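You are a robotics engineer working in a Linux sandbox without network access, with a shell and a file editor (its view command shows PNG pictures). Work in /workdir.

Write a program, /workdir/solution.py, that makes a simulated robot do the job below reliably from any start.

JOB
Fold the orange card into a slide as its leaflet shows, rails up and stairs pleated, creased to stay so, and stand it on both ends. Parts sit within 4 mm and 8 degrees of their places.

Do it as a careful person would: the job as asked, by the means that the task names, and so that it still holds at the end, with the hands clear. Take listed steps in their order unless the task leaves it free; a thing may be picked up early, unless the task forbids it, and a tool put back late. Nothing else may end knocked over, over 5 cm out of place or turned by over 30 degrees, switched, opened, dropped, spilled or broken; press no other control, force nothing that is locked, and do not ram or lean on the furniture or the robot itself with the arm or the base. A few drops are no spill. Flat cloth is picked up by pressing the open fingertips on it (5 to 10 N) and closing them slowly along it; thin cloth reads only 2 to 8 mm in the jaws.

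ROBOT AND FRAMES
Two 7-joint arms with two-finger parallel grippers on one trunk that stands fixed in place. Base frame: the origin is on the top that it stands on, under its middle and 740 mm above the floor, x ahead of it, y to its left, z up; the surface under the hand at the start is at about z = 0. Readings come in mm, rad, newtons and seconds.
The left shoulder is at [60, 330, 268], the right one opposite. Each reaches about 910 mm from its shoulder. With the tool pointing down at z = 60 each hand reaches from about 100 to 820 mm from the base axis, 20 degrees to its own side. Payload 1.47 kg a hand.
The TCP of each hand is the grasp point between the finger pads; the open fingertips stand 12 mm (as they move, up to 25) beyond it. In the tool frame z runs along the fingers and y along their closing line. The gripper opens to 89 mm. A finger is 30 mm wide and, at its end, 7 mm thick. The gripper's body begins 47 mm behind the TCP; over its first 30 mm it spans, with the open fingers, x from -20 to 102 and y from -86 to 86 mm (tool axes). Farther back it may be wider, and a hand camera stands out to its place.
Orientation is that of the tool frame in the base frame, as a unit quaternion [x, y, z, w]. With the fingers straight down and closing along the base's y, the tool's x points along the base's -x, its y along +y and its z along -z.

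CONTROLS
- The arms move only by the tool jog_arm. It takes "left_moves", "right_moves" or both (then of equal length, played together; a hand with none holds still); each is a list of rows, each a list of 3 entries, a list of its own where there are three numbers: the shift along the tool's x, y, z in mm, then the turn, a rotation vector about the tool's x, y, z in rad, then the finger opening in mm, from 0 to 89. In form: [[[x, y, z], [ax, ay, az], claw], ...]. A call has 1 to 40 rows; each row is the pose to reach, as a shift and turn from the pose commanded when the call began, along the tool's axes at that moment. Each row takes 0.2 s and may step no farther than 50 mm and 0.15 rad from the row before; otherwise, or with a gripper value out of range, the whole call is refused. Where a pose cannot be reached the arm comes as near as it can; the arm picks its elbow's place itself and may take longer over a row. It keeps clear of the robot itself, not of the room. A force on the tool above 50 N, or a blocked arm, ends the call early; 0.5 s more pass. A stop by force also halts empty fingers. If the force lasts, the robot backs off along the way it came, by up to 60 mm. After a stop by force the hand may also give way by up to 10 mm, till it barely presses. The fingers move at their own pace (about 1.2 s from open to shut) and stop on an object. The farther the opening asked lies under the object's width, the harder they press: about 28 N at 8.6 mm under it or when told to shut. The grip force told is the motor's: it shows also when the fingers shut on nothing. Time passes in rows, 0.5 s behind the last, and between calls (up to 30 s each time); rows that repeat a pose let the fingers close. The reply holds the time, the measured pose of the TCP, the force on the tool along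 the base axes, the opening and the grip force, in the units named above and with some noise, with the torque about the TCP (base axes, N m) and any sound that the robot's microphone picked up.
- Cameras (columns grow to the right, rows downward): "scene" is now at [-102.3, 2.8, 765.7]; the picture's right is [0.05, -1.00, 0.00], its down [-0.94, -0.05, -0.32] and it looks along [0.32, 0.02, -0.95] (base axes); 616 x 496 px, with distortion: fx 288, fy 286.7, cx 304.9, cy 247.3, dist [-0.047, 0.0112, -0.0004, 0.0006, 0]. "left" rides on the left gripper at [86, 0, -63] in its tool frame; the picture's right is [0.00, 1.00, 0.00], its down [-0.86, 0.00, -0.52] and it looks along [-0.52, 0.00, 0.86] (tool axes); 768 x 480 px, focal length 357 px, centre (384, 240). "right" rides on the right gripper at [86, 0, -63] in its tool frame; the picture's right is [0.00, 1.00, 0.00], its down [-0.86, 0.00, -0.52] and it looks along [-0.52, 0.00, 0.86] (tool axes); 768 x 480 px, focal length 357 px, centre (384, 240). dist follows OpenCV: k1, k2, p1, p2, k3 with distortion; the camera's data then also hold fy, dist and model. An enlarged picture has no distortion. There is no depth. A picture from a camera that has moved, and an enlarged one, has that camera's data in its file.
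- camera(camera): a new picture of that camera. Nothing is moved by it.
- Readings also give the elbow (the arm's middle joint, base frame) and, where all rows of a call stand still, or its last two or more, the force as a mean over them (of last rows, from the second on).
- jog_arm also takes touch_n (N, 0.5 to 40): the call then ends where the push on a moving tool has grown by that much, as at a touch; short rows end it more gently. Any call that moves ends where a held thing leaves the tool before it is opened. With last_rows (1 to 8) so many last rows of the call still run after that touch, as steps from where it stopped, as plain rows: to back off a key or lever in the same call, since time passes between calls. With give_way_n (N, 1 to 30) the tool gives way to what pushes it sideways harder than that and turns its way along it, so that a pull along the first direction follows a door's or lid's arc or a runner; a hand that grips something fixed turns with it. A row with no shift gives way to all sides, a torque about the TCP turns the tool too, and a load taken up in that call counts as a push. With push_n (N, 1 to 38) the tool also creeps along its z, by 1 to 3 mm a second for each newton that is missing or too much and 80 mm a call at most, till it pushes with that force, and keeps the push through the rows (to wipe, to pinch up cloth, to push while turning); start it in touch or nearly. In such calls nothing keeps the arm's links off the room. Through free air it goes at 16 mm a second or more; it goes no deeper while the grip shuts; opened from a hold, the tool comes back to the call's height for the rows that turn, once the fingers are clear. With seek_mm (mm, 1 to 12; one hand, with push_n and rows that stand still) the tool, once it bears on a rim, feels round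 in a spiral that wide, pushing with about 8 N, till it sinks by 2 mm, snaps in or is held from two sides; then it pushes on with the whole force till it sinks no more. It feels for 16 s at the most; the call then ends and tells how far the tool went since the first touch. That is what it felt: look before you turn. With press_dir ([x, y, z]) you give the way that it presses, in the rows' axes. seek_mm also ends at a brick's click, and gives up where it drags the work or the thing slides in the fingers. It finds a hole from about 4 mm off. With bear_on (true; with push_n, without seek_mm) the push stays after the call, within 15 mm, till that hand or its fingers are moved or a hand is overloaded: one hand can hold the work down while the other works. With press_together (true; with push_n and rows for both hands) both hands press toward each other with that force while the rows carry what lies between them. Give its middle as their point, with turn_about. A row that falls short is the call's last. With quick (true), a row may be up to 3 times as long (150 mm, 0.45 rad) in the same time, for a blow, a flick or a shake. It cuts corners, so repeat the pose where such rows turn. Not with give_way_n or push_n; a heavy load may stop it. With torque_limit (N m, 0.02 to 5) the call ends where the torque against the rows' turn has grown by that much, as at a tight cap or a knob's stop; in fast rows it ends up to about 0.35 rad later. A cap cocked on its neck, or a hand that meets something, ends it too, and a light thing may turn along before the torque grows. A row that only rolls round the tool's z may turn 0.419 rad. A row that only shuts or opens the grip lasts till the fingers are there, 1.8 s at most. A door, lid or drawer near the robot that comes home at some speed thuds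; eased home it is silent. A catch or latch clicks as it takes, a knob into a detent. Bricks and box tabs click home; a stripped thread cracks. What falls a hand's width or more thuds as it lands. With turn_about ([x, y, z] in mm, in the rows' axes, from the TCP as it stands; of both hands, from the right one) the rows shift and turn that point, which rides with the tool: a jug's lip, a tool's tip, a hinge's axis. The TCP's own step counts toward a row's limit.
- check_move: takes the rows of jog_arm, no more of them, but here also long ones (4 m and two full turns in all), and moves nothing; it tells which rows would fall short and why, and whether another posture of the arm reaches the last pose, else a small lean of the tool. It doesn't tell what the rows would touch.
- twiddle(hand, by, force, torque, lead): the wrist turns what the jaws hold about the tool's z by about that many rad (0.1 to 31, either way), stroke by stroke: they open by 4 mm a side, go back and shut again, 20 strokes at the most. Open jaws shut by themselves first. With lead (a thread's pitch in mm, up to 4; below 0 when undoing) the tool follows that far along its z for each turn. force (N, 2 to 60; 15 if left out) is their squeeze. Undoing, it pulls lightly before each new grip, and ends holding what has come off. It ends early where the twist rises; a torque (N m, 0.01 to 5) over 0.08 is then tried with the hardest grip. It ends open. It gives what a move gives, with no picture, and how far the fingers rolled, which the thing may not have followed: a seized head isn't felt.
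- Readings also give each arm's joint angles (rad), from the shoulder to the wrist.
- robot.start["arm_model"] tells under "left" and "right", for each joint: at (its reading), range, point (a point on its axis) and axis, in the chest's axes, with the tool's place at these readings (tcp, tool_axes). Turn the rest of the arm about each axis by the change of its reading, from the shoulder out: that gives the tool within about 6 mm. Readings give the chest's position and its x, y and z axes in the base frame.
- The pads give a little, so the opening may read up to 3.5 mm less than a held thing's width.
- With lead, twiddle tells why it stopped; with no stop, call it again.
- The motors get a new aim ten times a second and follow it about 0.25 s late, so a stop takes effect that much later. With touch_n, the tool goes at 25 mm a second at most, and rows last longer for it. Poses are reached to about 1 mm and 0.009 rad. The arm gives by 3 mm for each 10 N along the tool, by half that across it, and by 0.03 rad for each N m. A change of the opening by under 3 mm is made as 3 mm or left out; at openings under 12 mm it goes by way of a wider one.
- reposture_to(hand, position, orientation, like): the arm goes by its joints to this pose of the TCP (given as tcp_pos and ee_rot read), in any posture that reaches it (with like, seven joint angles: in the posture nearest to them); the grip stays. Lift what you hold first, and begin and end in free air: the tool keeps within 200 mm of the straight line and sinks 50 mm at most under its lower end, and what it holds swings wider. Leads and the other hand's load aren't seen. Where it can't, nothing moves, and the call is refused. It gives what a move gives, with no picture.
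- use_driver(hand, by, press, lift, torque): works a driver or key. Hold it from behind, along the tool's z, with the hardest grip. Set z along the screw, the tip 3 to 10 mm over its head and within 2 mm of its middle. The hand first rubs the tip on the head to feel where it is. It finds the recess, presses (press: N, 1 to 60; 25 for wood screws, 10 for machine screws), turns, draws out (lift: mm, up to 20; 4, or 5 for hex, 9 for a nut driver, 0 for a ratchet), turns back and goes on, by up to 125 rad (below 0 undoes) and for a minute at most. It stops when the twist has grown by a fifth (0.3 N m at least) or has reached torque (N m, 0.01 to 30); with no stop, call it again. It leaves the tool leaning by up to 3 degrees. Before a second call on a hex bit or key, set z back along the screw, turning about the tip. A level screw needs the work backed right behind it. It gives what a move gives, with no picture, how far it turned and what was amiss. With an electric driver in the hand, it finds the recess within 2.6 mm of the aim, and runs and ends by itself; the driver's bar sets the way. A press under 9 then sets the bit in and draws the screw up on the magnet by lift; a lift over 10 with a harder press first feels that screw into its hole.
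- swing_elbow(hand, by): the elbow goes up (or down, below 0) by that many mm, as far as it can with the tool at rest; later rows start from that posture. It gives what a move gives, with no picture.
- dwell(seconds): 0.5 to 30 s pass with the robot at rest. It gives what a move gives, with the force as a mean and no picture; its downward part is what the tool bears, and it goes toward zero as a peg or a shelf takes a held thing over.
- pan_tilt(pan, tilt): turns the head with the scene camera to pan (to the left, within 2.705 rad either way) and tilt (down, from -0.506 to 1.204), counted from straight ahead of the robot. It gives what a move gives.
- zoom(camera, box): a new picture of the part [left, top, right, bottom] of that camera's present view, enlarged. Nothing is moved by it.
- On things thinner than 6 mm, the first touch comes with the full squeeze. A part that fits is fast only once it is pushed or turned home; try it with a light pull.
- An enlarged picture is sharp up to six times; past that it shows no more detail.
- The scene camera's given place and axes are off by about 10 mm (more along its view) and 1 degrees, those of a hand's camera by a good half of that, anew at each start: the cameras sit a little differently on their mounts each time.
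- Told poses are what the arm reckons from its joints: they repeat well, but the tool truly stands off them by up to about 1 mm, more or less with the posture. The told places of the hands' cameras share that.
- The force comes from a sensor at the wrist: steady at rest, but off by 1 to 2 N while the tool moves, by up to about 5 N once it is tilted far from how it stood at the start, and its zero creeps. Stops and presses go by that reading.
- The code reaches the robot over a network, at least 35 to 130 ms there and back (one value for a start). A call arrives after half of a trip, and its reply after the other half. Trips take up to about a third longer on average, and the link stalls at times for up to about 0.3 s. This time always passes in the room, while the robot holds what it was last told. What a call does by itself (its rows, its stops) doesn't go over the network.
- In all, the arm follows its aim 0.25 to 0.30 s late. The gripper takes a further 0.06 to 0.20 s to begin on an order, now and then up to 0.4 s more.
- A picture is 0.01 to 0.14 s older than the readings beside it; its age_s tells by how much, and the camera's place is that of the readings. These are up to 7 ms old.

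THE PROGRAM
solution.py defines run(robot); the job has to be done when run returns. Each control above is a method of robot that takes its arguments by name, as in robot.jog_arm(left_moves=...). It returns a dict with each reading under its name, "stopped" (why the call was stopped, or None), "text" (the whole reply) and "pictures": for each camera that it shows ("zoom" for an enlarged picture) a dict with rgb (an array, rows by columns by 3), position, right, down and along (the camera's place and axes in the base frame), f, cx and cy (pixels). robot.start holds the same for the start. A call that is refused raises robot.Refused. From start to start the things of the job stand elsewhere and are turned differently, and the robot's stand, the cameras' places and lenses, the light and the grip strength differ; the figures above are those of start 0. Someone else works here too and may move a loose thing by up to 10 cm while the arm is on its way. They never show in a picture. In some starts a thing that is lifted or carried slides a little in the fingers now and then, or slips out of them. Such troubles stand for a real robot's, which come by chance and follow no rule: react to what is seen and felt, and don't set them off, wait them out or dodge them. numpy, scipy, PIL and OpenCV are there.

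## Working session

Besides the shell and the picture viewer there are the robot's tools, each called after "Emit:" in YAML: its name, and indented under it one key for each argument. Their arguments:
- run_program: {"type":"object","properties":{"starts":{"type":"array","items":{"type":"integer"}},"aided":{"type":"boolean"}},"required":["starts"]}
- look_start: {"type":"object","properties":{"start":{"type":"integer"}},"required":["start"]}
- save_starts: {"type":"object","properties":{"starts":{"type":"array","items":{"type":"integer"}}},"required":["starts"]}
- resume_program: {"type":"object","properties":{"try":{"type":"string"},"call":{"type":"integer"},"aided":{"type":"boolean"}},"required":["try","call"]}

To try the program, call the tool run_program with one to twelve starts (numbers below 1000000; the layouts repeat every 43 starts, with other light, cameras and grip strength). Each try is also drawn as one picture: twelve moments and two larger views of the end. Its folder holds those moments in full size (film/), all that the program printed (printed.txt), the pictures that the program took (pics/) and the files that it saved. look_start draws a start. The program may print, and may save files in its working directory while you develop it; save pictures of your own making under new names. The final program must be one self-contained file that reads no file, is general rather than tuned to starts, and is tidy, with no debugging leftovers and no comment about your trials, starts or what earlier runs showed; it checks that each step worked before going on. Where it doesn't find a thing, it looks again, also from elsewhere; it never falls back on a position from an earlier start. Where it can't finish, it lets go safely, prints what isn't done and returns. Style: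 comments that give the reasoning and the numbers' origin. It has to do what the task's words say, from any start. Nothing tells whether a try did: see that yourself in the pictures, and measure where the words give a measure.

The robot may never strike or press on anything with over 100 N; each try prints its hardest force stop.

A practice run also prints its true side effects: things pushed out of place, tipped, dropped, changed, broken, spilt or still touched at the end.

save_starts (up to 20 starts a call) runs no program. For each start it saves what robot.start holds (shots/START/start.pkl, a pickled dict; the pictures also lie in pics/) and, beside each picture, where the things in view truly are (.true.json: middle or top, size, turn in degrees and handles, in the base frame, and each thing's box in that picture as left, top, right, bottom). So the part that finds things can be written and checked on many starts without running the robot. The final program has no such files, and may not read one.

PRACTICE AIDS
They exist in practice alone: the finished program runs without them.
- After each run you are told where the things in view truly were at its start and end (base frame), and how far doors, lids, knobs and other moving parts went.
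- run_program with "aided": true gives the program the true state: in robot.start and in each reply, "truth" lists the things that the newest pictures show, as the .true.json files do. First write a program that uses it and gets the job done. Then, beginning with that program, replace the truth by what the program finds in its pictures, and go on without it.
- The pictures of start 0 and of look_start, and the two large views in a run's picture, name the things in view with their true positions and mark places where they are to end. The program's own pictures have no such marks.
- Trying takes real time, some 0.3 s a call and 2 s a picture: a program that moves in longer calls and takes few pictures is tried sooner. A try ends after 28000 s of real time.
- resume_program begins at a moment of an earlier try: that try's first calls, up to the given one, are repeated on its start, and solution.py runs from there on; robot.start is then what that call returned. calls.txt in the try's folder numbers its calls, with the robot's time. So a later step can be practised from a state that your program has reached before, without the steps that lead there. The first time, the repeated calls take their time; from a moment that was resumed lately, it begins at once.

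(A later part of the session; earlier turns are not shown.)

```bash
cd /workdir && ls -la . src dev runs 2>/dev/null | head -150
```

```text
.:
total 76
drwxr-xr-x  9 agent agent  4096 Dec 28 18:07 .
drwxr-xr-x 22 root  root   4096 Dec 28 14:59 ..
drwxr-xr-x  2 agent agent  4096 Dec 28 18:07 __pycache__
drwxr-xr-x  2 agent agent  4096 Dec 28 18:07 dev
drwxr-xr-x  2 agent agent  4096 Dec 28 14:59 pics
drwxr-xr-x 33 agent agent  4096 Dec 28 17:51 runs
drwxr-xr-x 33 agent agent  4096 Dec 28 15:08 shots
-rw-r--r--  1 agent agent 31776 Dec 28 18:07 solution.py
drwxr-xr-x  2 agent agent  4096 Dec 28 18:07 src
drwxr-xr-x  3 agent agent  4096 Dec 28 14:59 start0

dev:
total 128
drwxr-xr-x 2 agent agent 4096 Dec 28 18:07 .
drwxr-xr-x 9 agent agent 4096 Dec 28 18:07 ..
-rw-r--r-- 1 agent agent 2160 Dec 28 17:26 chain.py
-rw-r--r-- 1 agent agent 1202 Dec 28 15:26 e1.py
-rw-r--r-- 1 agent agent 1811 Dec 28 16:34 e10.py
-rw-r--r-- 1 agent agent 1183 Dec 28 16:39 e11.py
-rw-r--r-- 1 agent agent 1146 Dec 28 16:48 e12.py
-rw-r--r-- 1 agent agent 1520 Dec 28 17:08 e13.py
-rw-r--r-- 1 agent agent 1145 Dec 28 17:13 e14.py
-rw-r--r-- 1 agent agent 1013 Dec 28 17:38 e15.py
-rw-r--r-- 1 agent agent  976 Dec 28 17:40 e16.py
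-rw-r--r-- 1 agent agent 1450 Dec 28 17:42 e17.py
-rw-r--r-- 1 agent agent 1778 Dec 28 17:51 e18.py
-rw-r--r-- 1 agent agent 1052 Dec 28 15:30 e2.py
-rw-r--r-- 1 agent agent 1412 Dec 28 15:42 e3.py
-rw-r--r-- 1 agent agent 1566 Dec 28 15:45 e4.py
-rw-r--r-- 1 agent agent 1643 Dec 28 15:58 e5.py
-rw-r--r-- 1 agent agent 1157 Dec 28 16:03 e6.py
-rw-r--r-- 1 agent agent 1811 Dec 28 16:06 e7.py
-rw-r--r-- 1 agent agent 1358 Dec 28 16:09 e8.py
-rw-r--r-- 1 agent agent 1194 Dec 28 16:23 e9.py
-rw-r--r-- 1 agent agent 1840 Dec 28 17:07 f0.py
-rw-r--r-- 1 agent agent  951 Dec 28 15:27 grid.py
-rw-r--r-- 1 agent agent 1960 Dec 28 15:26 kin0.py
-rw-r--r-- 1 agent agent 5225 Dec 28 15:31 lib0.py
-rwxr-xr-x 1 agent agent  107 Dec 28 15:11 mk.sh
-rwxr-xr-x 1 agent agent  135 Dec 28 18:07 mk2.sh
-rw-r--r-- 1 agent agent 1665 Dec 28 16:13 model26.py
-rw-r--r-- 1 agent agent  444 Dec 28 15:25 mont.py
-rw-r--r-- 1 agent agent 1146 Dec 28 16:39 pick26.py
-rw-r--r-- 1 agent agent 1082 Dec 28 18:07 s1.py

runs:
total 132
drwxr-xr-x 33 agent agent 4096 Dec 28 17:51 .
drwxr-xr-x  9 agent agent 4096 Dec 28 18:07 ..
drwxr-xr-x  4 agent agent 4096 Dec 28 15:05 001_start0
drwxr-xr-x  4 agent agent 4096 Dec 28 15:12 004_start0
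drwxr-xr-x  4 agent agent 4096 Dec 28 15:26 005_start0
drwxr-xr-x  4 agent agent 4096 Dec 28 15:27 006_start0
drwxr-xr-x  4 agent agent 4096 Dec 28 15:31 007_start0
drwxr-xr-x  4 agent agent 4096 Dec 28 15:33 008_start0
drwxr-xr-x  4 agent agent 4096 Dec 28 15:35 009_start0
drwxr-xr-x  4 agent agent 4096 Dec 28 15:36 010_start0
drwxr-xr-x  4 agent agent 4096 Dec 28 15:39 011_start0
drwxr-xr-x  4 agent agent 4096 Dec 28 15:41 012_start0
drwxr-xr-x  4 agent agent 4096 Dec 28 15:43 013_start0
drwxr-xr-x  4 agent agent 4096 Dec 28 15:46 014_start26
drwxr-xr-x  4 agent agent 4096 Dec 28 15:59 015_start26
drwxr-xr-x  4 agent agent 4096 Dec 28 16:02 016_start26
drwxr-xr-x  4 agent agent 4096 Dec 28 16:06 017_start26
drwxr-xr-x  4 agent agent 4096 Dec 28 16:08 018_start26
drwxr-xr-x  4 agent agent 4096 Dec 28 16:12 019_start26
drwxr-xr-x  4 agent agent 4096 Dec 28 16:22 020_start26
drwxr-xr-x  4 agent agent 4096 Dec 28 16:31 021_start26
drwxr-xr-x  4 agent agent 4096 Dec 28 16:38 022_start26
drwxr-xr-x  4 agent agent 4096 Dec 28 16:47 023_start112
drwxr-xr-x  4 agent agent 4096 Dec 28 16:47 023_start155
drwxr-xr-x  4 agent agent 4096 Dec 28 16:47 023_start69
drwxr-xr-x  4 agent agent 4096 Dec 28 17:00 024_start69
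drwxr-xr-x  4 agent agent 4096 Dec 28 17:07 025_start26
drwxr-xr-x  4 agent agent 4096 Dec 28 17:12 026_start26
drwxr-xr-x  4 agent agent 4096 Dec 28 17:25 027_start26
drwxr-xr-x  4 agent agent 4096 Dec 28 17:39 028_start26
drwxr-xr-x  4 agent agent 4096 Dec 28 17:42 029_start26
drwxr-xr-x  4 agent agent 4096 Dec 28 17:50 030_start26
drwxr-xr-x  4 agent agent 4096 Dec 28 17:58 031_start26

src:
total 52
drwxr-xr-x 2 agent agent 4096 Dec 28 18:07 .
drwxr-xr-x 9 agent agent 4096 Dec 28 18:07 ..
-rw-r--r-- 1 agent agent 3174 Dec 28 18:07 a_geom.py
-rw-r--r-- 1 agent agent 2758 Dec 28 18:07 b_card.py
-rw-r--r-- 1 agent agent 5798 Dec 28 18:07 c_arm.py
-rw-r--r-- 1 agent agent 5101 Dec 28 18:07 d_room.py
-rw-r--r-- 1 agent agent 4525 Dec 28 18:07 e_view.py
-rw-r--r-- 1 agent agent 9338 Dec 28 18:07 f_rig.py
```

```bash
cd /workdir && cat src/a_geom.py src/b_card.py src/c_arm.py
```

```text
"""Fold the orange card into a slide and stand it on the table.

The flat card cannot be pinched off the table, so one hand shoves it until the chute's foot juts over the
table's open edge, where the first hand takes it by its faces. It is folded in the air, in the leaflet's
order: the second hand raises both rails and bends the platform, keeps hold of the platform while the first
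hand pleats the stairs, and stands the slide on a free spot. Before and after each step a model of the card
is fitted to the pictures.

Lengths are in mm, fold angles in degrees, all other angles in rad. Poses are 4 x 4 matrices.
"""
import itertools

import cv2
import numpy as np
from scipy import ndimage
from scipy.spatial.transform import Rotation

SIDES = ('left', 'right')
X, Y, Z = np.eye(3)


class Trouble(Exception):
    """A step did not work out."""


# ------------------------------------------------------------------------------------------------ poses

def unit(v):
    v = np.asarray(v, float)
    return v / np.linalg.norm(v, axis=-1, keepdims=True)


def pose(rot=np.eye(3), at=(0, 0, 0)):
    rot, at = np.asarray(rot, float), np.asarray(at, float)
    out = np.zeros(np.broadcast_shapes(rot.shape[:-2], at.shape[:-1]) + (4, 4))
    out[..., :3, :3], out[..., :3, 3], out[..., 3, 3] = rot, at, 1
    return out


def shift(x=0., y=0., z=0.):
    return pose(at=np.stack(np.broadcast_arrays(x, y, z), -1))


def turn(axis, angle, through=(0, 0, 0)):
    """A turn by angle (a number or an array of them) about the line along axis through a point."""
    vectors = np.multiply.outer(angle, unit(axis))
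    rot = Rotation.from_rotvec(vectors.reshape(-1, 3)).as_matrix().reshape(vectors.shape + (3,))
    return pose(rot, through - rot @ np.asarray(through, float))


def twist(v):
    """The pose made of a shift v[:3] and a rotation vector v[3:]."""
    return pose(Rotation.from_rotvec(v[3:]).as_matrix(), v[:3])


def rotvec(frame):
    return Rotation.from_matrix(frame[:3, :3]).as_rotvec()


def inv(frame):
    rot = np.swapaxes(frame[..., :3, :3], -1, -2)
    return pose(rot, -(rot @ frame[..., :3, 3:])[..., 0])


def apply(frame, points):
    return points @ np.swapaxes(frame[..., :3, :3], -1, -2) + frame[..., None, :3, 3]


def apart(a, b):
    """Distance and angle between two poses."""
    step = inv(a) @ b
    return np.linalg.norm(step[:3, 3]), np.linalg.norm(rotvec(step))


def route(poses, mm=30., rad=.12):
    """Straight legs through the poses, cut into short steps; the first pose is left out."""
    steps = []
    for a, b in zip(poses, poses[1:]):
        far, wide = apart(a, b)
        count = int(max(1, np.ceil(far / mm), np.ceil(wide / rad)))
        spin = rotvec(inv(a) @ b)
        for s in np.arange(1, count + 1) / count:
            steps.append(shift(*(s * (b - a)[:3, 3])) @ a @ twist(np.r_[0, 0, 0, s * spin]))
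    return steps


def on_table(x, y, yaw, z=0.):
    return shift(x, y, z) @ turn(Z, yaw)


def heading(frame):
    return np.arctan2(frame[..., 1, 0], frame[..., 0, 0])


def wrap(angle):
    return (angle + np.pi) % (2 * np.pi) - np.pi


def at_height(frame, z):
    return shift(z=z - frame[..., 2, 3]) @ frame


# ------------------------------------------------------------------------------------------------- card
# The card's frame lies in its mid-plane: x runs from the chute's foot to the stairs' foot and z stands on
# the printed face. Sizes were measured in enlarged pictures. A fold counts positive towards the printed face.

THICK, HALF, RAIL = 1.8, 24., 17.                # thickness, half the strip's width, a rail's height
CUTS = (0., 160., 204., 232., 260., 288., 316., 344.)     # the chute's foot, six creases, the stairs' foot
TREAD = 28.
# Panel 0 is the chute, 1 the platform, 2 to 6 the stairs, 7 and 8 the rails at +y and -y. Fold i turns panel i + 1.
PANELS = [np.array([[a, -HALF, 0], [b, -HALF, 0], [b, HALF, 0], [a, HALF, 0]]) for a, b in zip(CUTS, CUTS[1:])]
PANELS += [np.array([[3, s * HALF, 0], [156, s * HALF, 0], [149, s * (HALF + RAIL), 0], [15, s * (HALF + RAIL), 0]])[::s]
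           for s in (1, -1)]
CREASES = [((x, 0, 0), -Y) for x in CUTS[1:-1]] + [((0, s * HALF, 0), s * X) for s in (1, -1)]
RAIL_FOLD = {1: 6, -1: 7}
CHUTE, PLATFORM = 0, 1
FOLD_NAMES = ('platform', 'top riser', 'upper tread', 'middle riser', 'lower tread', 'bottom riser',
              'one rail', 'other rail')
LEAFLET = np.array([-42., -94., 94., -94., 94., -94., 92., 92.])        # the finished slide's folds
FLAT = np.zeros(8)
# CARRIES[i, p] tells whether fold i moves panel p while the chute stands still.
CARRIES = np.array([[i < p < 7 if i < 6 else p == i + 1 for p in range(9)] for i in range(8)], float)


def panel_frames(folds, anchor=CHUTE):
    """For each panel the pose that takes it from the flat card to the folded one; the anchor stays put."""
    frames = [np.eye(4)]
    for i, (point, axis) in enumerate(CREASES):
        frames.append(frames[i if i < 6 else 0] @ turn(axis, np.radians(folds[i]), point))
    return inv(frames[anchor]) @ np.array(frames)


def rim_points(step):
    """Points along every panel's rim: panel, place, direction of the rim and outward direction."""
    rows = []
    for index, corners in enumerate(PANELS):
        for a, b in zip(corners, np.roll(corners, -1, 0)):
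            count = max(1, round(np.linalg.norm(b - a) / step))
            along = unit(b - a)
            rows += [(index, a + (b - a) * (k + .5) / count, along, np.cross(along, Z)) for k in range(count)]
    return [np.array(column) for column in zip(*rows)]


def card_balls(folds, anchor=CHUTE):
    """Balls (x, y, z, radius) that stand for the card when a way is checked."""
    panel, place, _, _ = rim_points(45.)
    points = apply(panel_frames(folds, anchor)[panel], place[:, None])[:, 0]
    return np.c_[points, np.full(len(points), 10.)]


def moved(frame, balls):
    return np.c_[apply(frame, balls[:, :3]), balls[:, 3]]


# --------------------------------------------------------------------------------------- arms and hands

def tip(gap):
    """How far the fingertips stand beyond the TCP: they swing on 55 mm links (12 mm open, 24.5 mm shut)."""
    return np.sqrt(55 ** 2 - (gap / 2 - 9) ** 2) - 29.9


def fingers_at(point, along, camera, gap=THICK):
    """The tool's pose with the fingertips at point, the fingers along along and the camera towards camera."""
    return pose(np.c_[camera, np.cross(along, camera), along], point - tip(gap) * np.asarray(along))


FINGER_BALLS = 8


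def hand_balls(gap):
    """Balls in the tool's frame that cover the gripper as pictures show it; the fingers' come first."""
    y, z = gap / 2, tip(gap)
    pairs = [(-8, y + 4, z - 6, 7), (8, y + 4, z - 6, 7), (0, y + 7, z - 22, 15), (0, y + 13, z - 46, 16),
             (0, 42 + .28 * gap, -62, 20), (0, 22, -80, 33), (0, 20, -120, 37)]
    return np.array([(x, s * y, z, r) for x, y, z, r in pairs for s in (1, -1)]
                    + [(94, 0, -77, 29), (60, 0, -105, 22), (-45, 0, -98, 26), (0, 0, -165, 44)])


# Balls on the links: (joint that carries it, x, y, z, radius), from the shoulder with all joints at zero.
LINK_BALLS = np.array([(1, 0, 50, 0, 55), (1, 0, -50, 0, 55), (1, 0, 0, 90, 68), (1, 0, 0, 160, 55), (2, 15, 0, 225, 55),
                       (3, 52, 45, 293, 55), (3, 52, -45, 293, 55), (3, 0, 0, 370, 60), (3, -25, 0, 440, 50),
                       (4, -25, 0, 505, 50), (4, -25, 0, 570, 55), (4, -25, 38, 635, 45), (4, -25, -38, 635, 45),
                       (5, -101, 0, 625, 45), (5, -101, 0, 670, 45)])
UPPER_ARM, WRIST = 5, 11        # so many balls make the upper arm; from this one on they make the wrist
JOINT_ROOM = .08                # kept free at both ends of each joint's range


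class Arm:
    """Kinematics of one arm from robot.start, for many postures at once."""

    def __init__(self, start, side):
        model = start['arm_model'][side]
        frame = pose(np.transpose(start['chest axes']), start['chest position'])
        points, axes = [], []
        for point, axis, reading in zip(model['point'], model['axis'], model['at']):
            points.append(apply(frame, np.array([point]))[0])
            axes.append(unit(frame[:3, :3] @ axis))
            frame = frame @ turn(axis, -reading, point)
        self.points, self.axes = np.array(points), np.array(axes)
        self.zero = frame @ pose(Rotation.from_matrix(np.transpose(model['tool_axes'])).as_matrix(), model['tcp'])
        self.low, self.high = np.transpose(model['range'])
        self.shoulder = self.points[1]
        self.cross = np.array([np.cross(np.eye(3), axis) for axis in self.axes])

    def links(self, q):
        q = np.asarray(q)[..., None, None]
        rot = np.eye(3) + np.sin(q) * self.cross + (1 - np.cos(q)) * (self.cross @ self.cross)
        frames = pose(rot, self.points - (rot @ self.points[:, :, None])[..., 0])
        for i in range(1, 7):
            frames[..., i, :, :] = frames[..., i - 1, :, :] @ frames[..., i, :, :]
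        return frames

    def tool(self, q):
        return self.links(q)[..., 6, :, :] @ self.zero

    def solve(self, goal, q, rounds):
        """Least-motion steps from q towards goal, as jog_arm takes them. Gives the postures and the miss in mm."""
        for count in range(rounds + 1):
            frames = self.links(q)
            tool = frames[..., 6, :, :] @ self.zero
            spin = np.cross(tool[..., :3, :3], goal[..., :3, :3], axis=-2).sum(-1) / 2
            error = np.concatenate([(goal - tool)[..., :3, 3] / 300, spin], -1)     # 300 mm weigh as much as 1 rad
            if count == rounds:
                flipped = (tool[..., :3, :3] * goal[..., :3, :3]).sum((-1, -2)) < 1
                return q, 300 * (np.linalg.norm(error, axis=-1) + flipped)
            axes = (frames[..., :3, :3] @ self.axes[:, :, None])[..., 0]
            levers = tool[..., None, :3, 3] - apply(frames, self.points[:, None])[..., 0, :]
            rates = np.concatenate([np.cross(axes, levers) / 300, axes], -1)
            damping = (1e-4 + .05 * (error ** 2).sum(-1))[..., None, None] * np.eye(6)
            step = (rates @ np.linalg.solve(np.swapaxes(rates, -1, -2) @ rates + damping, error[..., None]))[..., 0]
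            q = np.clip(q + step / np.maximum(1, abs(step).max(-1, keepdims=True) / .4), self.low, self.high)

    def track(self, q, path):
        """The postures (path's steps, starts, 7) in which the tool follows path from each of q, and how much
        room is left to the joints' ends; that is negative where it cannot follow, or only by a sudden swing."""
        postures, room = [], np.full(len(q), np.inf)
        for goal in path:
            new, miss = self.solve(goal, q, 3)
            room = np.minimum(room, np.minimum(new - self.low, self.high - new).min(-1) - JOINT_ROOM)
            room[(miss > 1) | (abs(new - q).max(-1) > .5)] = -1
            postures.append(q := new)
        return np.array(postures), room

    def balls(self, q, carried):
        """Centres and radii of the balls on the links, followed by those that ride on the tool."""
        frames = self.links(q)
        own = apply(frames[..., LINK_BALLS[:, 0], :, :], (LINK_BALLS[:, 1:4] + self.shoulder)[:, None])[..., 0, :]
        riding = apply(frames[..., 6, :, :] @ self.zero, carried[:, :3])
        return np.concatenate([own, riding], -2), np.r_[LINK_BALLS[:, 4], carried[:, 3]]


def ball_gaps(centres, radii, others, other_radii):
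    """The smallest gap between two sets of balls."""
    squares = ((centres ** 2).sum(-1)[..., None] + (others ** 2).sum(-1)[..., None, :]
               - 2 * centres @ np.swapaxes(others, -1, -2))
    return (np.sqrt(np.maximum(squares, 0)) - radii[:, None] - other_radii).min((-1, -2))
```

```bash
cd /workdir && cat src/d_room.py src/e_view.py
```

```text
# ------------------------------------------------------------------------------------------------- room

CELL = 4.
GRID = np.stack(np.meshgrid(np.arange(-800, 800, CELL), np.arange(-900, 900, CELL), [0.], indexing='ij'), -1)[:, :, 0]
CLUTTER = 280.          # the tallest thing on the table is the leaflet, 265 mm
HOVER = 340.            # a hand that points down clears it with its TCP this high
SPACE = 8.              # spacing of the table of distances
# The robot's own stand as upright solids: two points of the middle line, radius, foot and top.
STAND = [((0, 0), (0, 0), 48, 0, 50), ((0, 0), (0, 0), 30, 0, 90), ((-85, 0), (52, 0), 28, 83, 102)]
STAND += [((-.113 * (z - 70), 0),) * 2 + (24, z, z + 60) for z in range(100, 700, 60)]      # the leaning mast
STAND += [((-110, 0), (-70, 0), 60, 690, 850)]                                              # the head
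for _y in (330, -330):                                            # each arm's flange, column and plugs
    STAND += [((60, _y), (60, _y), 64, 0, 12), ((60, _y), (60, _y), 54, 0, 230), ((60, _y), (-10, _y), 26, 15, 75)]


def cell_of(points):
    return (points[..., :2] - GRID[0, 0, :2]) / CELL


def stand_balls():
    """Balls that roughly fill the stand, to tell what it hides from a camera."""
    return np.array([(*(a + s * np.subtract(b, a)), z, r) for a, b, r, foot, top in STAND[:-7] + STAND[-6:]
                     for s in np.linspace(0, 1, 1 + int(np.linalg.norm(np.subtract(b, a)) / 20))
                     for z in np.arange(foot + 8, top, 20)])


class Room:
    """Where the table is bare, where it ends, and how far any point is from all that must not be touched."""

    def __init__(self):
        # Cells that the stand always hides count as bare; all others only once they were seen so.
        self.bare = np.linalg.norm(GRID, axis=-1) < 130
        for y in (330, -330):
            self.bare |= np.linalg.norm(GRID - (60, y, 0), axis=-1) < 110
        self.wood = np.zeros_like(self.bare)

    def add(self, view, footprint=None):
        """Takes over what the view shows. footprint marks the cells that the card covers."""
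        warmth, seen = view.from_above()
        level = view.wood_level()
        # Wood lies within 0.2 of its level; floor, leaflet and robot lie about 0.5 under it, orange things 0.8 over.
        wood = ndimage.binary_opening(seen & (warmth > level - .2), iterations=2)
        # The leaflet's drawings, the door and far furniture are as warm, but do not hang together with the table.
        hidden_or_wood = wood | (~seen & self.bare)
        labels, _ = ndimage.label(hidden_or_wood)
        wood &= labels == np.bincount(labels[wood], minlength=1).argmax()
        bare = wood & (warmth < level + .4)
        if footprint is not None:
            bare |= ndimage.binary_dilation(footprint, iterations=3)
        self.wood |= wood
        self.bare = np.where(seen, bare, self.bare)

    def measure(self):
        """Finds the table's edges and tabulates the distances."""
        if self.wood.sum() * CELL ** 2 < 300 ** 2:
            raise Trouble('the table is not to be seen')
        # The robot is mounted at the table's open side, so that is the nearest edge; the wall is at the opposite one.
        hull = cv2.convexHull(GRID[self.wood][:, :2].astype(np.float32))[:, 0]
        angles = np.radians(np.arange(0, 360, .2))
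        normals = np.c_[np.cos(angles), np.sin(angles)]
        extent = (hull @ normals.T).max(0)
        self.outward, self.edge = np.r_[normals[extent.argmin()], 0], extent.min()
        self.wall = (hull @ -self.outward[:2]).max()

        blocked = ndimage.binary_opening(~self.bare & (self.beyond_edge(GRID) < -12), iterations=2)
        step = round(SPACE / CELL)
        plan = GRID[::step, ::step, None, :2].astype(np.float32)
        z = np.arange(-120, 1000, SPACE, dtype=np.float32)
        sideways = (CELL * ndimage.distance_transform_edt(~blocked))[::step, ::step, None].astype(np.float32)
        field = np.hypot(sideways, np.maximum(z - CLUTTER, 0))
        field = np.minimum(field, np.maximum(self.wall + plan @ self.outward[:2], 0).astype(np.float32))
        for a, b, radius, foot, top in STAND:
            line = np.subtract(b, a)
            along = np.clip((plan - a) @ line / max(line @ line, 1), 0, 1)
            sideways = np.linalg.norm(plan - a - along[..., None] * line, axis=-1).astype(np.float32) - radius
            field = np.minimum(field, np.hypot(np.maximum(sideways, 0), np.maximum(0, np.maximum(foot - z, z - top))))
        self.field, self.corner = field, np.r_[GRID[0, 0, :2], z[0]]

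    def beyond_edge(self, points):
        return points @ self.outward - self.edge

    def to_things(self, points):
        """Distance to the things on the table, the wall and the robot's stand."""
        index = ((points - self.corner) / SPACE).reshape(-1, 3).T
        return ndimage.map_coordinates(self.field, index, order=1, mode='nearest').reshape(points.shape[:-1])

    def to_table(self, points):
        return np.hypot(np.maximum(self.beyond_edge(points), 0), np.maximum(points[..., 2], 0))


# ----------------------------------------------------------------------------------------------- seeing

class Camera:
    """How a camera truly sits on its mount, as far as the pictures so far tell."""

    def __init__(self, mm, degrees):
        self.offset = np.zeros(6)
        self.cover = np.diag(np.repeat([mm, np.radians(degrees)], 3) ** 2)


class View:
    """One picture without distortion, with the balls that may hide things in it and the hands' poses."""

    def __init__(self, picture, camera, balls, hands):
        self.camera, self.balls, self.hands = camera, balls, hands
        self.told = pose(np.c_[picture['right'], picture['down'], picture['along']], picture['position'])
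        self.focal = np.array([picture['f'], picture.get('fy') or picture['f']])
        self.centre = np.array([picture['cx'], picture['cy']]) - .5
        rgb = picture['rgb']
        if picture.get('dist') is not None:
            matrix = np.vstack([np.c_[np.diag(self.focal), self.centre], Z])
            rgb = cv2.undistort(rgb, matrix, np.array(picture['dist'], float))
        self.rgb = cv2.GaussianBlur(rgb.astype(np.float32), (0, 0), .7)
        # Red over blue does not change in shadow: about 0.2 for grey, 0.7 for the wood and 1.5 for the card.
        self.warmth = np.log((self.rgb[..., 0] + 6) / (self.rgb[..., 2] + 6))

    @property
    def frame(self):
        return self.told @ twist(self.camera.offset)

    def project(self, points, frame=None):
        local = apply(inv(self.frame if frame is None else frame), points)
        return self.centre + self.focal * local[..., :2] / np.maximum(local[..., 2:], 1e-3)

    def inside(self, pixels, border=2):
        return ((pixels > border) & (pixels < np.array(self.warmth.shape[::-1]) - 1 - border)).all(-1)

    def hidden(self, points, slack):
        """Whether a ball of the robot, grown by slack, stands between the camera and each point."""
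        eye = self.frame[:3, 3]
        far = np.linalg.norm(points - eye, axis=-1)
        rays, out = (points - eye) / far[..., None], np.zeros(far.shape, bool)
        for *centre, radius in self.balls:
            offset = centre - eye
            if offset @ offset > (radius + slack + 10) ** 2:            # else it is the camera's own housing
                along = rays @ offset
                out |= (along > 0) & (along < far) & (offset @ offset - along ** 2 < (radius + slack) ** 2)
        return out

    @staticmethod
    def sample(image, pixels):
        pixels = np.clip(pixels, -10, 10000).astype(np.float32)
        return cv2.remap(image, pixels[..., 0], pixels[..., 1], cv2.INTER_LINEAR, borderMode=cv2.BORDER_REPLICATE)

    def from_above(self):
        """The warmth of each cell of the table's plane, and whether the camera sees that cell."""
        pixels = self.project(GRID)
        seen = self.inside(pixels, 4)
        seen[seen] = ~self.hidden(GRID[seen], 12)
        return self.sample(self.warmth, pixels), seen

    def wood_level(self):
        """The commonest warmth in the range that wood has under any of the lamps."""
        counts, edges = np.histogram(self.warmth, 35, (.42, 1.12))
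        return edges[ndimage.uniform_filter1d(counts, 5, mode='constant').argmax()] + .01


def flat_outline(frame):
    """The cells that the flat card covers."""
    mask = np.zeros(GRID.shape[:2], np.uint8)
    for corners in PANELS:
        cv2.fillConvexPoly(mask, np.int32(16 * cell_of(apply(frame, corners))[:, ::-1]), 1, shift=4)
    return mask > 0


def find_flat_card(view):
    """Slides the flat card's outline over the table at every heading. Gives the best pose and its score (up to 1)."""
    warmth, seen = view.from_above()
    orange = (seen & (warmth > view.wood_level() + .4)).astype(np.float32)
    other = seen - orange
    middle, half = np.round(cell_of(np.zeros(3))).astype(int), 50
    best = (-1., None)
    for yaw in np.radians(np.arange(0, 360, 3)):
        frame = turn(Z, yaw) @ shift(-CUTS[-1] / 2, 0, THICK / 2)
        inner = flat_outline(frame)[middle[0] - half:middle[0] + half + 1, middle[1] - half:middle[1] + half + 1]
        ring = ndimage.binary_dilation(inner, iterations=4) & ~inner
        score = (cv2.filter2D(orange, -1, inner - ring.astype(np.float32))
                 - cv2.filter2D(other, -1, inner.astype(np.float32))) / inner.sum()
        cell = np.unravel_index(score.argmax(), score.shape)
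        best = max(best, (score[cell], shift(*GRID[cell]) @ frame), key=lambda entry: entry[0])
    return best[1], best[0]
```

```bash
cd /workdir && cat src/f_rig.py dev/s1.py dev/mk2.sh
```

```text
# ----------------------------------------------------------------------------------------------- moving

MARGIN = 12.            # the least clearance of a planned way; it covers the cameras' error


class Hand:
    def __init__(self, start, side):
        self.side, self.sign, self.arm = side, 1 if side == 'left' else -1, Arm(start, side)
        self.load = np.zeros((0, 4))        # balls of what it holds, in the tool's frame

    def read(self, reply):
        key = self.side + '_'
        self.at = pose(Rotation.from_quat(reply[key + 'ee_rot']).as_matrix(), reply[key + 'tcp_pos'])
        self.q = np.array(reply[key + 'joint angles'])
        self.force = np.array(reply[key + 'ft_force'])
        self.opening = reply[key + 'finger_gap']

    def balls(self):
        return np.column_stack(self.arm.balls(self.q, hand_balls(self.opening)))


class Rig:
    """The robot's controls in terms of poses, with ways that keep clear of the room."""

    def __init__(self, robot):
        self.robot, self.room = robot, Room()
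        self.hands = [Hand(robot.start, side) for side in SIDES]
        # The errors of the cameras' told places are those of the robot's description.
        self.cameras = {'scene': Camera(12, 1.), 'left': Camera(6, .6), 'right': Camera(6, .6)}
        self.random = np.random.default_rng(0)
        self.note(robot.start)
        for hand in self.hands:
            hand.aim, hand.gap = hand.at, min(89., hand.opening)

    def other(self, hand):
        return self.hands[hand is self.hands[0]]

    def note(self, reply):
        for hand in self.hands:
            hand.read(reply)
            if reply.get('stopped'):        # after a stop both arms go on from where they are
                hand.aim = hand.at
        return (reply.get('stopped') or '').split('\n')[0]

    def play(self, hand, poses, gap=None, **options):
        """Plays one row a pose. Gives why it was stopped, or ''."""
        hand.gap = hand.gap if gap is None else float(gap)
        for first in range(0, len(poses), 40):
            batch = poses[first:first + 40]
            steps = [inv(hand.aim) @ goal for goal in batch]
            rows = [[step[:3, 3].tolist(), rotvec(step).tolist(), hand.gap] for step in steps]
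            hand.aim = batch[-1]
            stopped = self.note(self.robot.jog_arm(**{hand.side + '_moves': rows}, **options))
            if stopped:
                return stopped
        return ''

    def go(self, hand, *poses, mm=30., rad=.12, gap=None):
        """Goes straight through the poses and makes sure that the hand got there."""
        stopped = self.play(hand, route([hand.aim, *poses], mm, rad) + [poses[-1]], gap)
        far, wide = apart(hand.at, poses[-1])
        if stopped or far > 5 or wide > .05:
            hand.aim = hand.at
            raise Trouble(f'the {hand.side} hand did not get through: {stopped or f"{far:.0f} mm, {wide:.2f} rad short"}')

    def grip(self, hand, gap):
        # A row that only works the fingers lasts till they are there; the second lets them settle.
        self.play(hand, [hand.aim] * 2, gap)

    def wait(self, seconds):
        self.note(self.robot.dwell(seconds=seconds))

    def settle(self):
        """With both hands free of each other, takes their measured poses as the base of the next rows."""
        self.wait(.5)
        for hand in self.hands:
            hand.aim = hand.at

    def view(self, name):
        picture = self.robot.camera(camera=name)['pictures'][name]
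        balls = np.vstack([stand_balls()] + [hand.balls() for hand in self.hands])
        return View(picture, self.cameras[name], balls, {hand: hand.at for hand in self.hands})

    def clearance(self, hand, q, gap, load=None, company=True):
        """The least distance of arm, hand and load from room and robot in each posture of q.

        Fingers and load are meant to meet the table. The other arm counts as it stands, if company is true."""
        own = hand_balls(gap)
        centres, radii = hand.arm.balls(q, np.vstack([own, hand.load if load is None else load]))
        links = len(LINK_BALLS)
        solid = np.r_[UPPER_ARM:links, links + FINGER_BALLS:links + len(own)]
        least = (self.room.to_things(centres[..., 3:, :]) - radii[3:]).min(-1)
        least = np.minimum(least, (self.room.to_table(centres[..., solid, :]) - radii[solid]).min(-1))
        least = np.minimum(least, ball_gaps(centres[..., WRIST:, :], radii[WRIST:],
                                            centres[..., :UPPER_ARM, :], radii[:UPPER_ARM]))
        mate = self.other(hand)
        others = np.vstack([mate.balls(), moved(mate.at, mate.load)]) if company else mate.balls()[:2]
        return np.minimum(least, ball_gaps(centres, radii, others[:, :3], others[:, 3]))

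    def postures(self, hand, poses, gap, load=None, company=False, seeds=24):
        """Postures at the first pose from which the hand can jog through the rest, as (worth, posture), best first."""
        arm = hand.arm
        q = np.vstack([hand.q, self.random.uniform(.8 * arm.low, .8 * arm.high, (seeds, 7))])
        q, miss = arm.solve(poses[0], q, 30)
        q = q[miss < .5]
        if not len(q):
            return []
        ways, room = arm.track(q, [poses[0]] + route(poses, 40, .15))
        ways, room = ways[:, room > 0], room[room > 0]
        if not len(room):
            return []
        clear = self.clearance(hand, ways, gap, load, company).min(0)
        # Clearance counts up to 40 mm and the joints' room up to 0.3 rad; beyond that, a near posture is better.
        worth = np.minimum(clear, 40) + 60 * np.minimum(room, .3) - 1.5 * abs(ways[0] - hand.q).sum(-1)
        return [(worth[i], ways[0, i]) for i in np.argsort(-worth) if clear[i] > MARGIN / 2]

    def joint_way(self, hand, goal):
        """Postures that lead to goal on straight lines of the joints, clear of everything."""
        arm = hand.arm
        ends = self.clearance(hand, np.array([hand.q, goal]), hand.gap)
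        needed = min(2 * MARGIN, ends.min() - 3)

        def free(a, b):
            a, b = np.broadcast_arrays(a, b)
            good = np.ones(len(a), bool)
            # A coarse pass weeds out most ways cheaply; the fine one looks every 0.05 rad.
            for count in (8, int(abs(b - a).max() / .05) + 2):
                if good.any():
                    q = a[good] + np.linspace(0, 1, count)[:, None, None] * (b - a)[good]
                    good[good] = self.clearance(hand, q, hand.gap).min(0) > needed
            return good

        start, goal = hand.q[None], goal[None]
        if free(start, goal)[0]:
            return [goal[0]]
        for spread in (.4, .8, 1.2, 1.8):
            share = self.random.uniform(0, 1, (200, 1))
            via = start + share * (goal - start) + self.random.normal(0, spread, (200, 7))
            via = np.clip(via, arm.low + .2, arm.high - .2)
            outward, inward = via[free(start, via)], via[free(via, goal)]
            pairs = np.array(list(itertools.product(outward[:40], inward[:40]))).reshape(-1, 2, 7)
            length = (np.linalg.norm(pairs[:, 0] - start, axis=1) + np.linalg.norm(pairs[:, 1] - pairs[:, 0], axis=1)
                      + np.linalg.norm(goal - pairs[:, 1], axis=1))
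            pairs = pairs[np.argsort(length)[:150]]
            for a, b in pairs[free(pairs[:, 0], pairs[:, 1])] if len(pairs) else []:
                return [a, b, goal[0]]
        return None

    def travel(self, hand, goals):
        """Takes the arm by its joints to the first of the postures to which there is a way."""
        for goal in goals:
            way = self.joint_way(hand, goal)
            if way is None:
                continue
            try:
                for a, b in zip([hand.q] + way, way):
                    # In pieces of 0.9 rad the tool keeps near a straight line, as reposture_to demands.
                    for q in np.linspace(a, b, int(np.ceil(abs(b - a).max() / .9 - .01)) + 1)[1:]:
                        self.repose(hand, q)
                return
            except self.robot.Refused:
                continue
        raise Trouble(f'the {hand.side} arm finds no clear way')

    def repose(self, hand, q):
        goal = hand.arm.tool(q)
        stopped = self.note(self.robot.reposture_to(
            hand=hand.side, position=goal[:3, 3].tolist(), like=q.tolist(),
            orientation=Rotation.from_matrix(goal[:3, :3]).as_quat().tolist()))
        if stopped:
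            raise Trouble(f'the {hand.side} arm was stopped on its way: {stopped}')
        hand.aim = goal

    def reach(self, hand, poses, gap):
        """Brings the hand to the first pose, in a posture from which it can jog through the rest."""
        options = self.postures(hand, poses, gap, seeds=80)
        self.travel(hand, [q for _, q in options[:6]])
        self.go(hand, poses[0])

    def park(self, hand):
        """Upper arm upright, hand hanging 330 mm out and 500 mm up: clear of the table and of the head's view."""
        outward = np.radians([20, 0, 45, -20, -40])
        q = np.tile([0, -.15, 0, 1.45, 0, 1.6, np.clip(hand.q[6], -2.5, 2.5)], (len(outward), 1))
        q[:, 0] = hand.sign * outward * hand.arm.axes[0, 2]
        clear = self.clearance(hand, q, hand.gap)
        self.travel(hand, q[np.argsort(-np.minimum(clear, 50), kind='stable')])


import pickle
def run(robot):
    rig=Rig(robot); out={'start':{k:v for k,v in robot.start.items() if k!='pictures'}}
    def shot(tag,name='scene'):
        r=robot.camera(camera=name); out[tag]=(r['pictures'][name],r.get('truth'),{k:v for k,v in rig.last.items() if k.startswith(SIDES)})
        balls = np.vstack([stand_balls()] + [hand.balls() for hand in rig.hands])
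        return View(r['pictures'][name], rig.cameras[name], balls, {})
    old=rig.note
    def note(r): rig.last=r; return old(r)
    rig.note=note
    for h in rig.hands:
        if h.at[2,3]<HOVER+20: rig.go(h,at_height(h.aim,HOVER+20))
    for pan in (1.4,-1.4,0):
        rig.note(robot.pan_tilt(pan=pan,tilt=1.2)); rig.room.add(shot('pre%g'%pan))
    rig.room.measure(); r=rig.room; print('edge',r.outward.round(3),r.edge,r.wall)
    for h in rig.hands:
        print('clear',rig.clearance(h,h.q,h.gap)); rig.park(h); print(h.q,h.at[:3,3],rig.last['time_s'])
    for pan in (1.4,-1.4,0):
        rig.note(robot.pan_tilt(pan=pan,tilt=1.2)); shot('park%g'%pan)
    pickle.dump(out,open('survey.pkl','wb'))
#!/bin/bash
cd /workdir; cat src/[a-z]_*.py "$@" > solution.py; python3 -m py_compile solution.py && echo built $(wc -l < solution.py)
```

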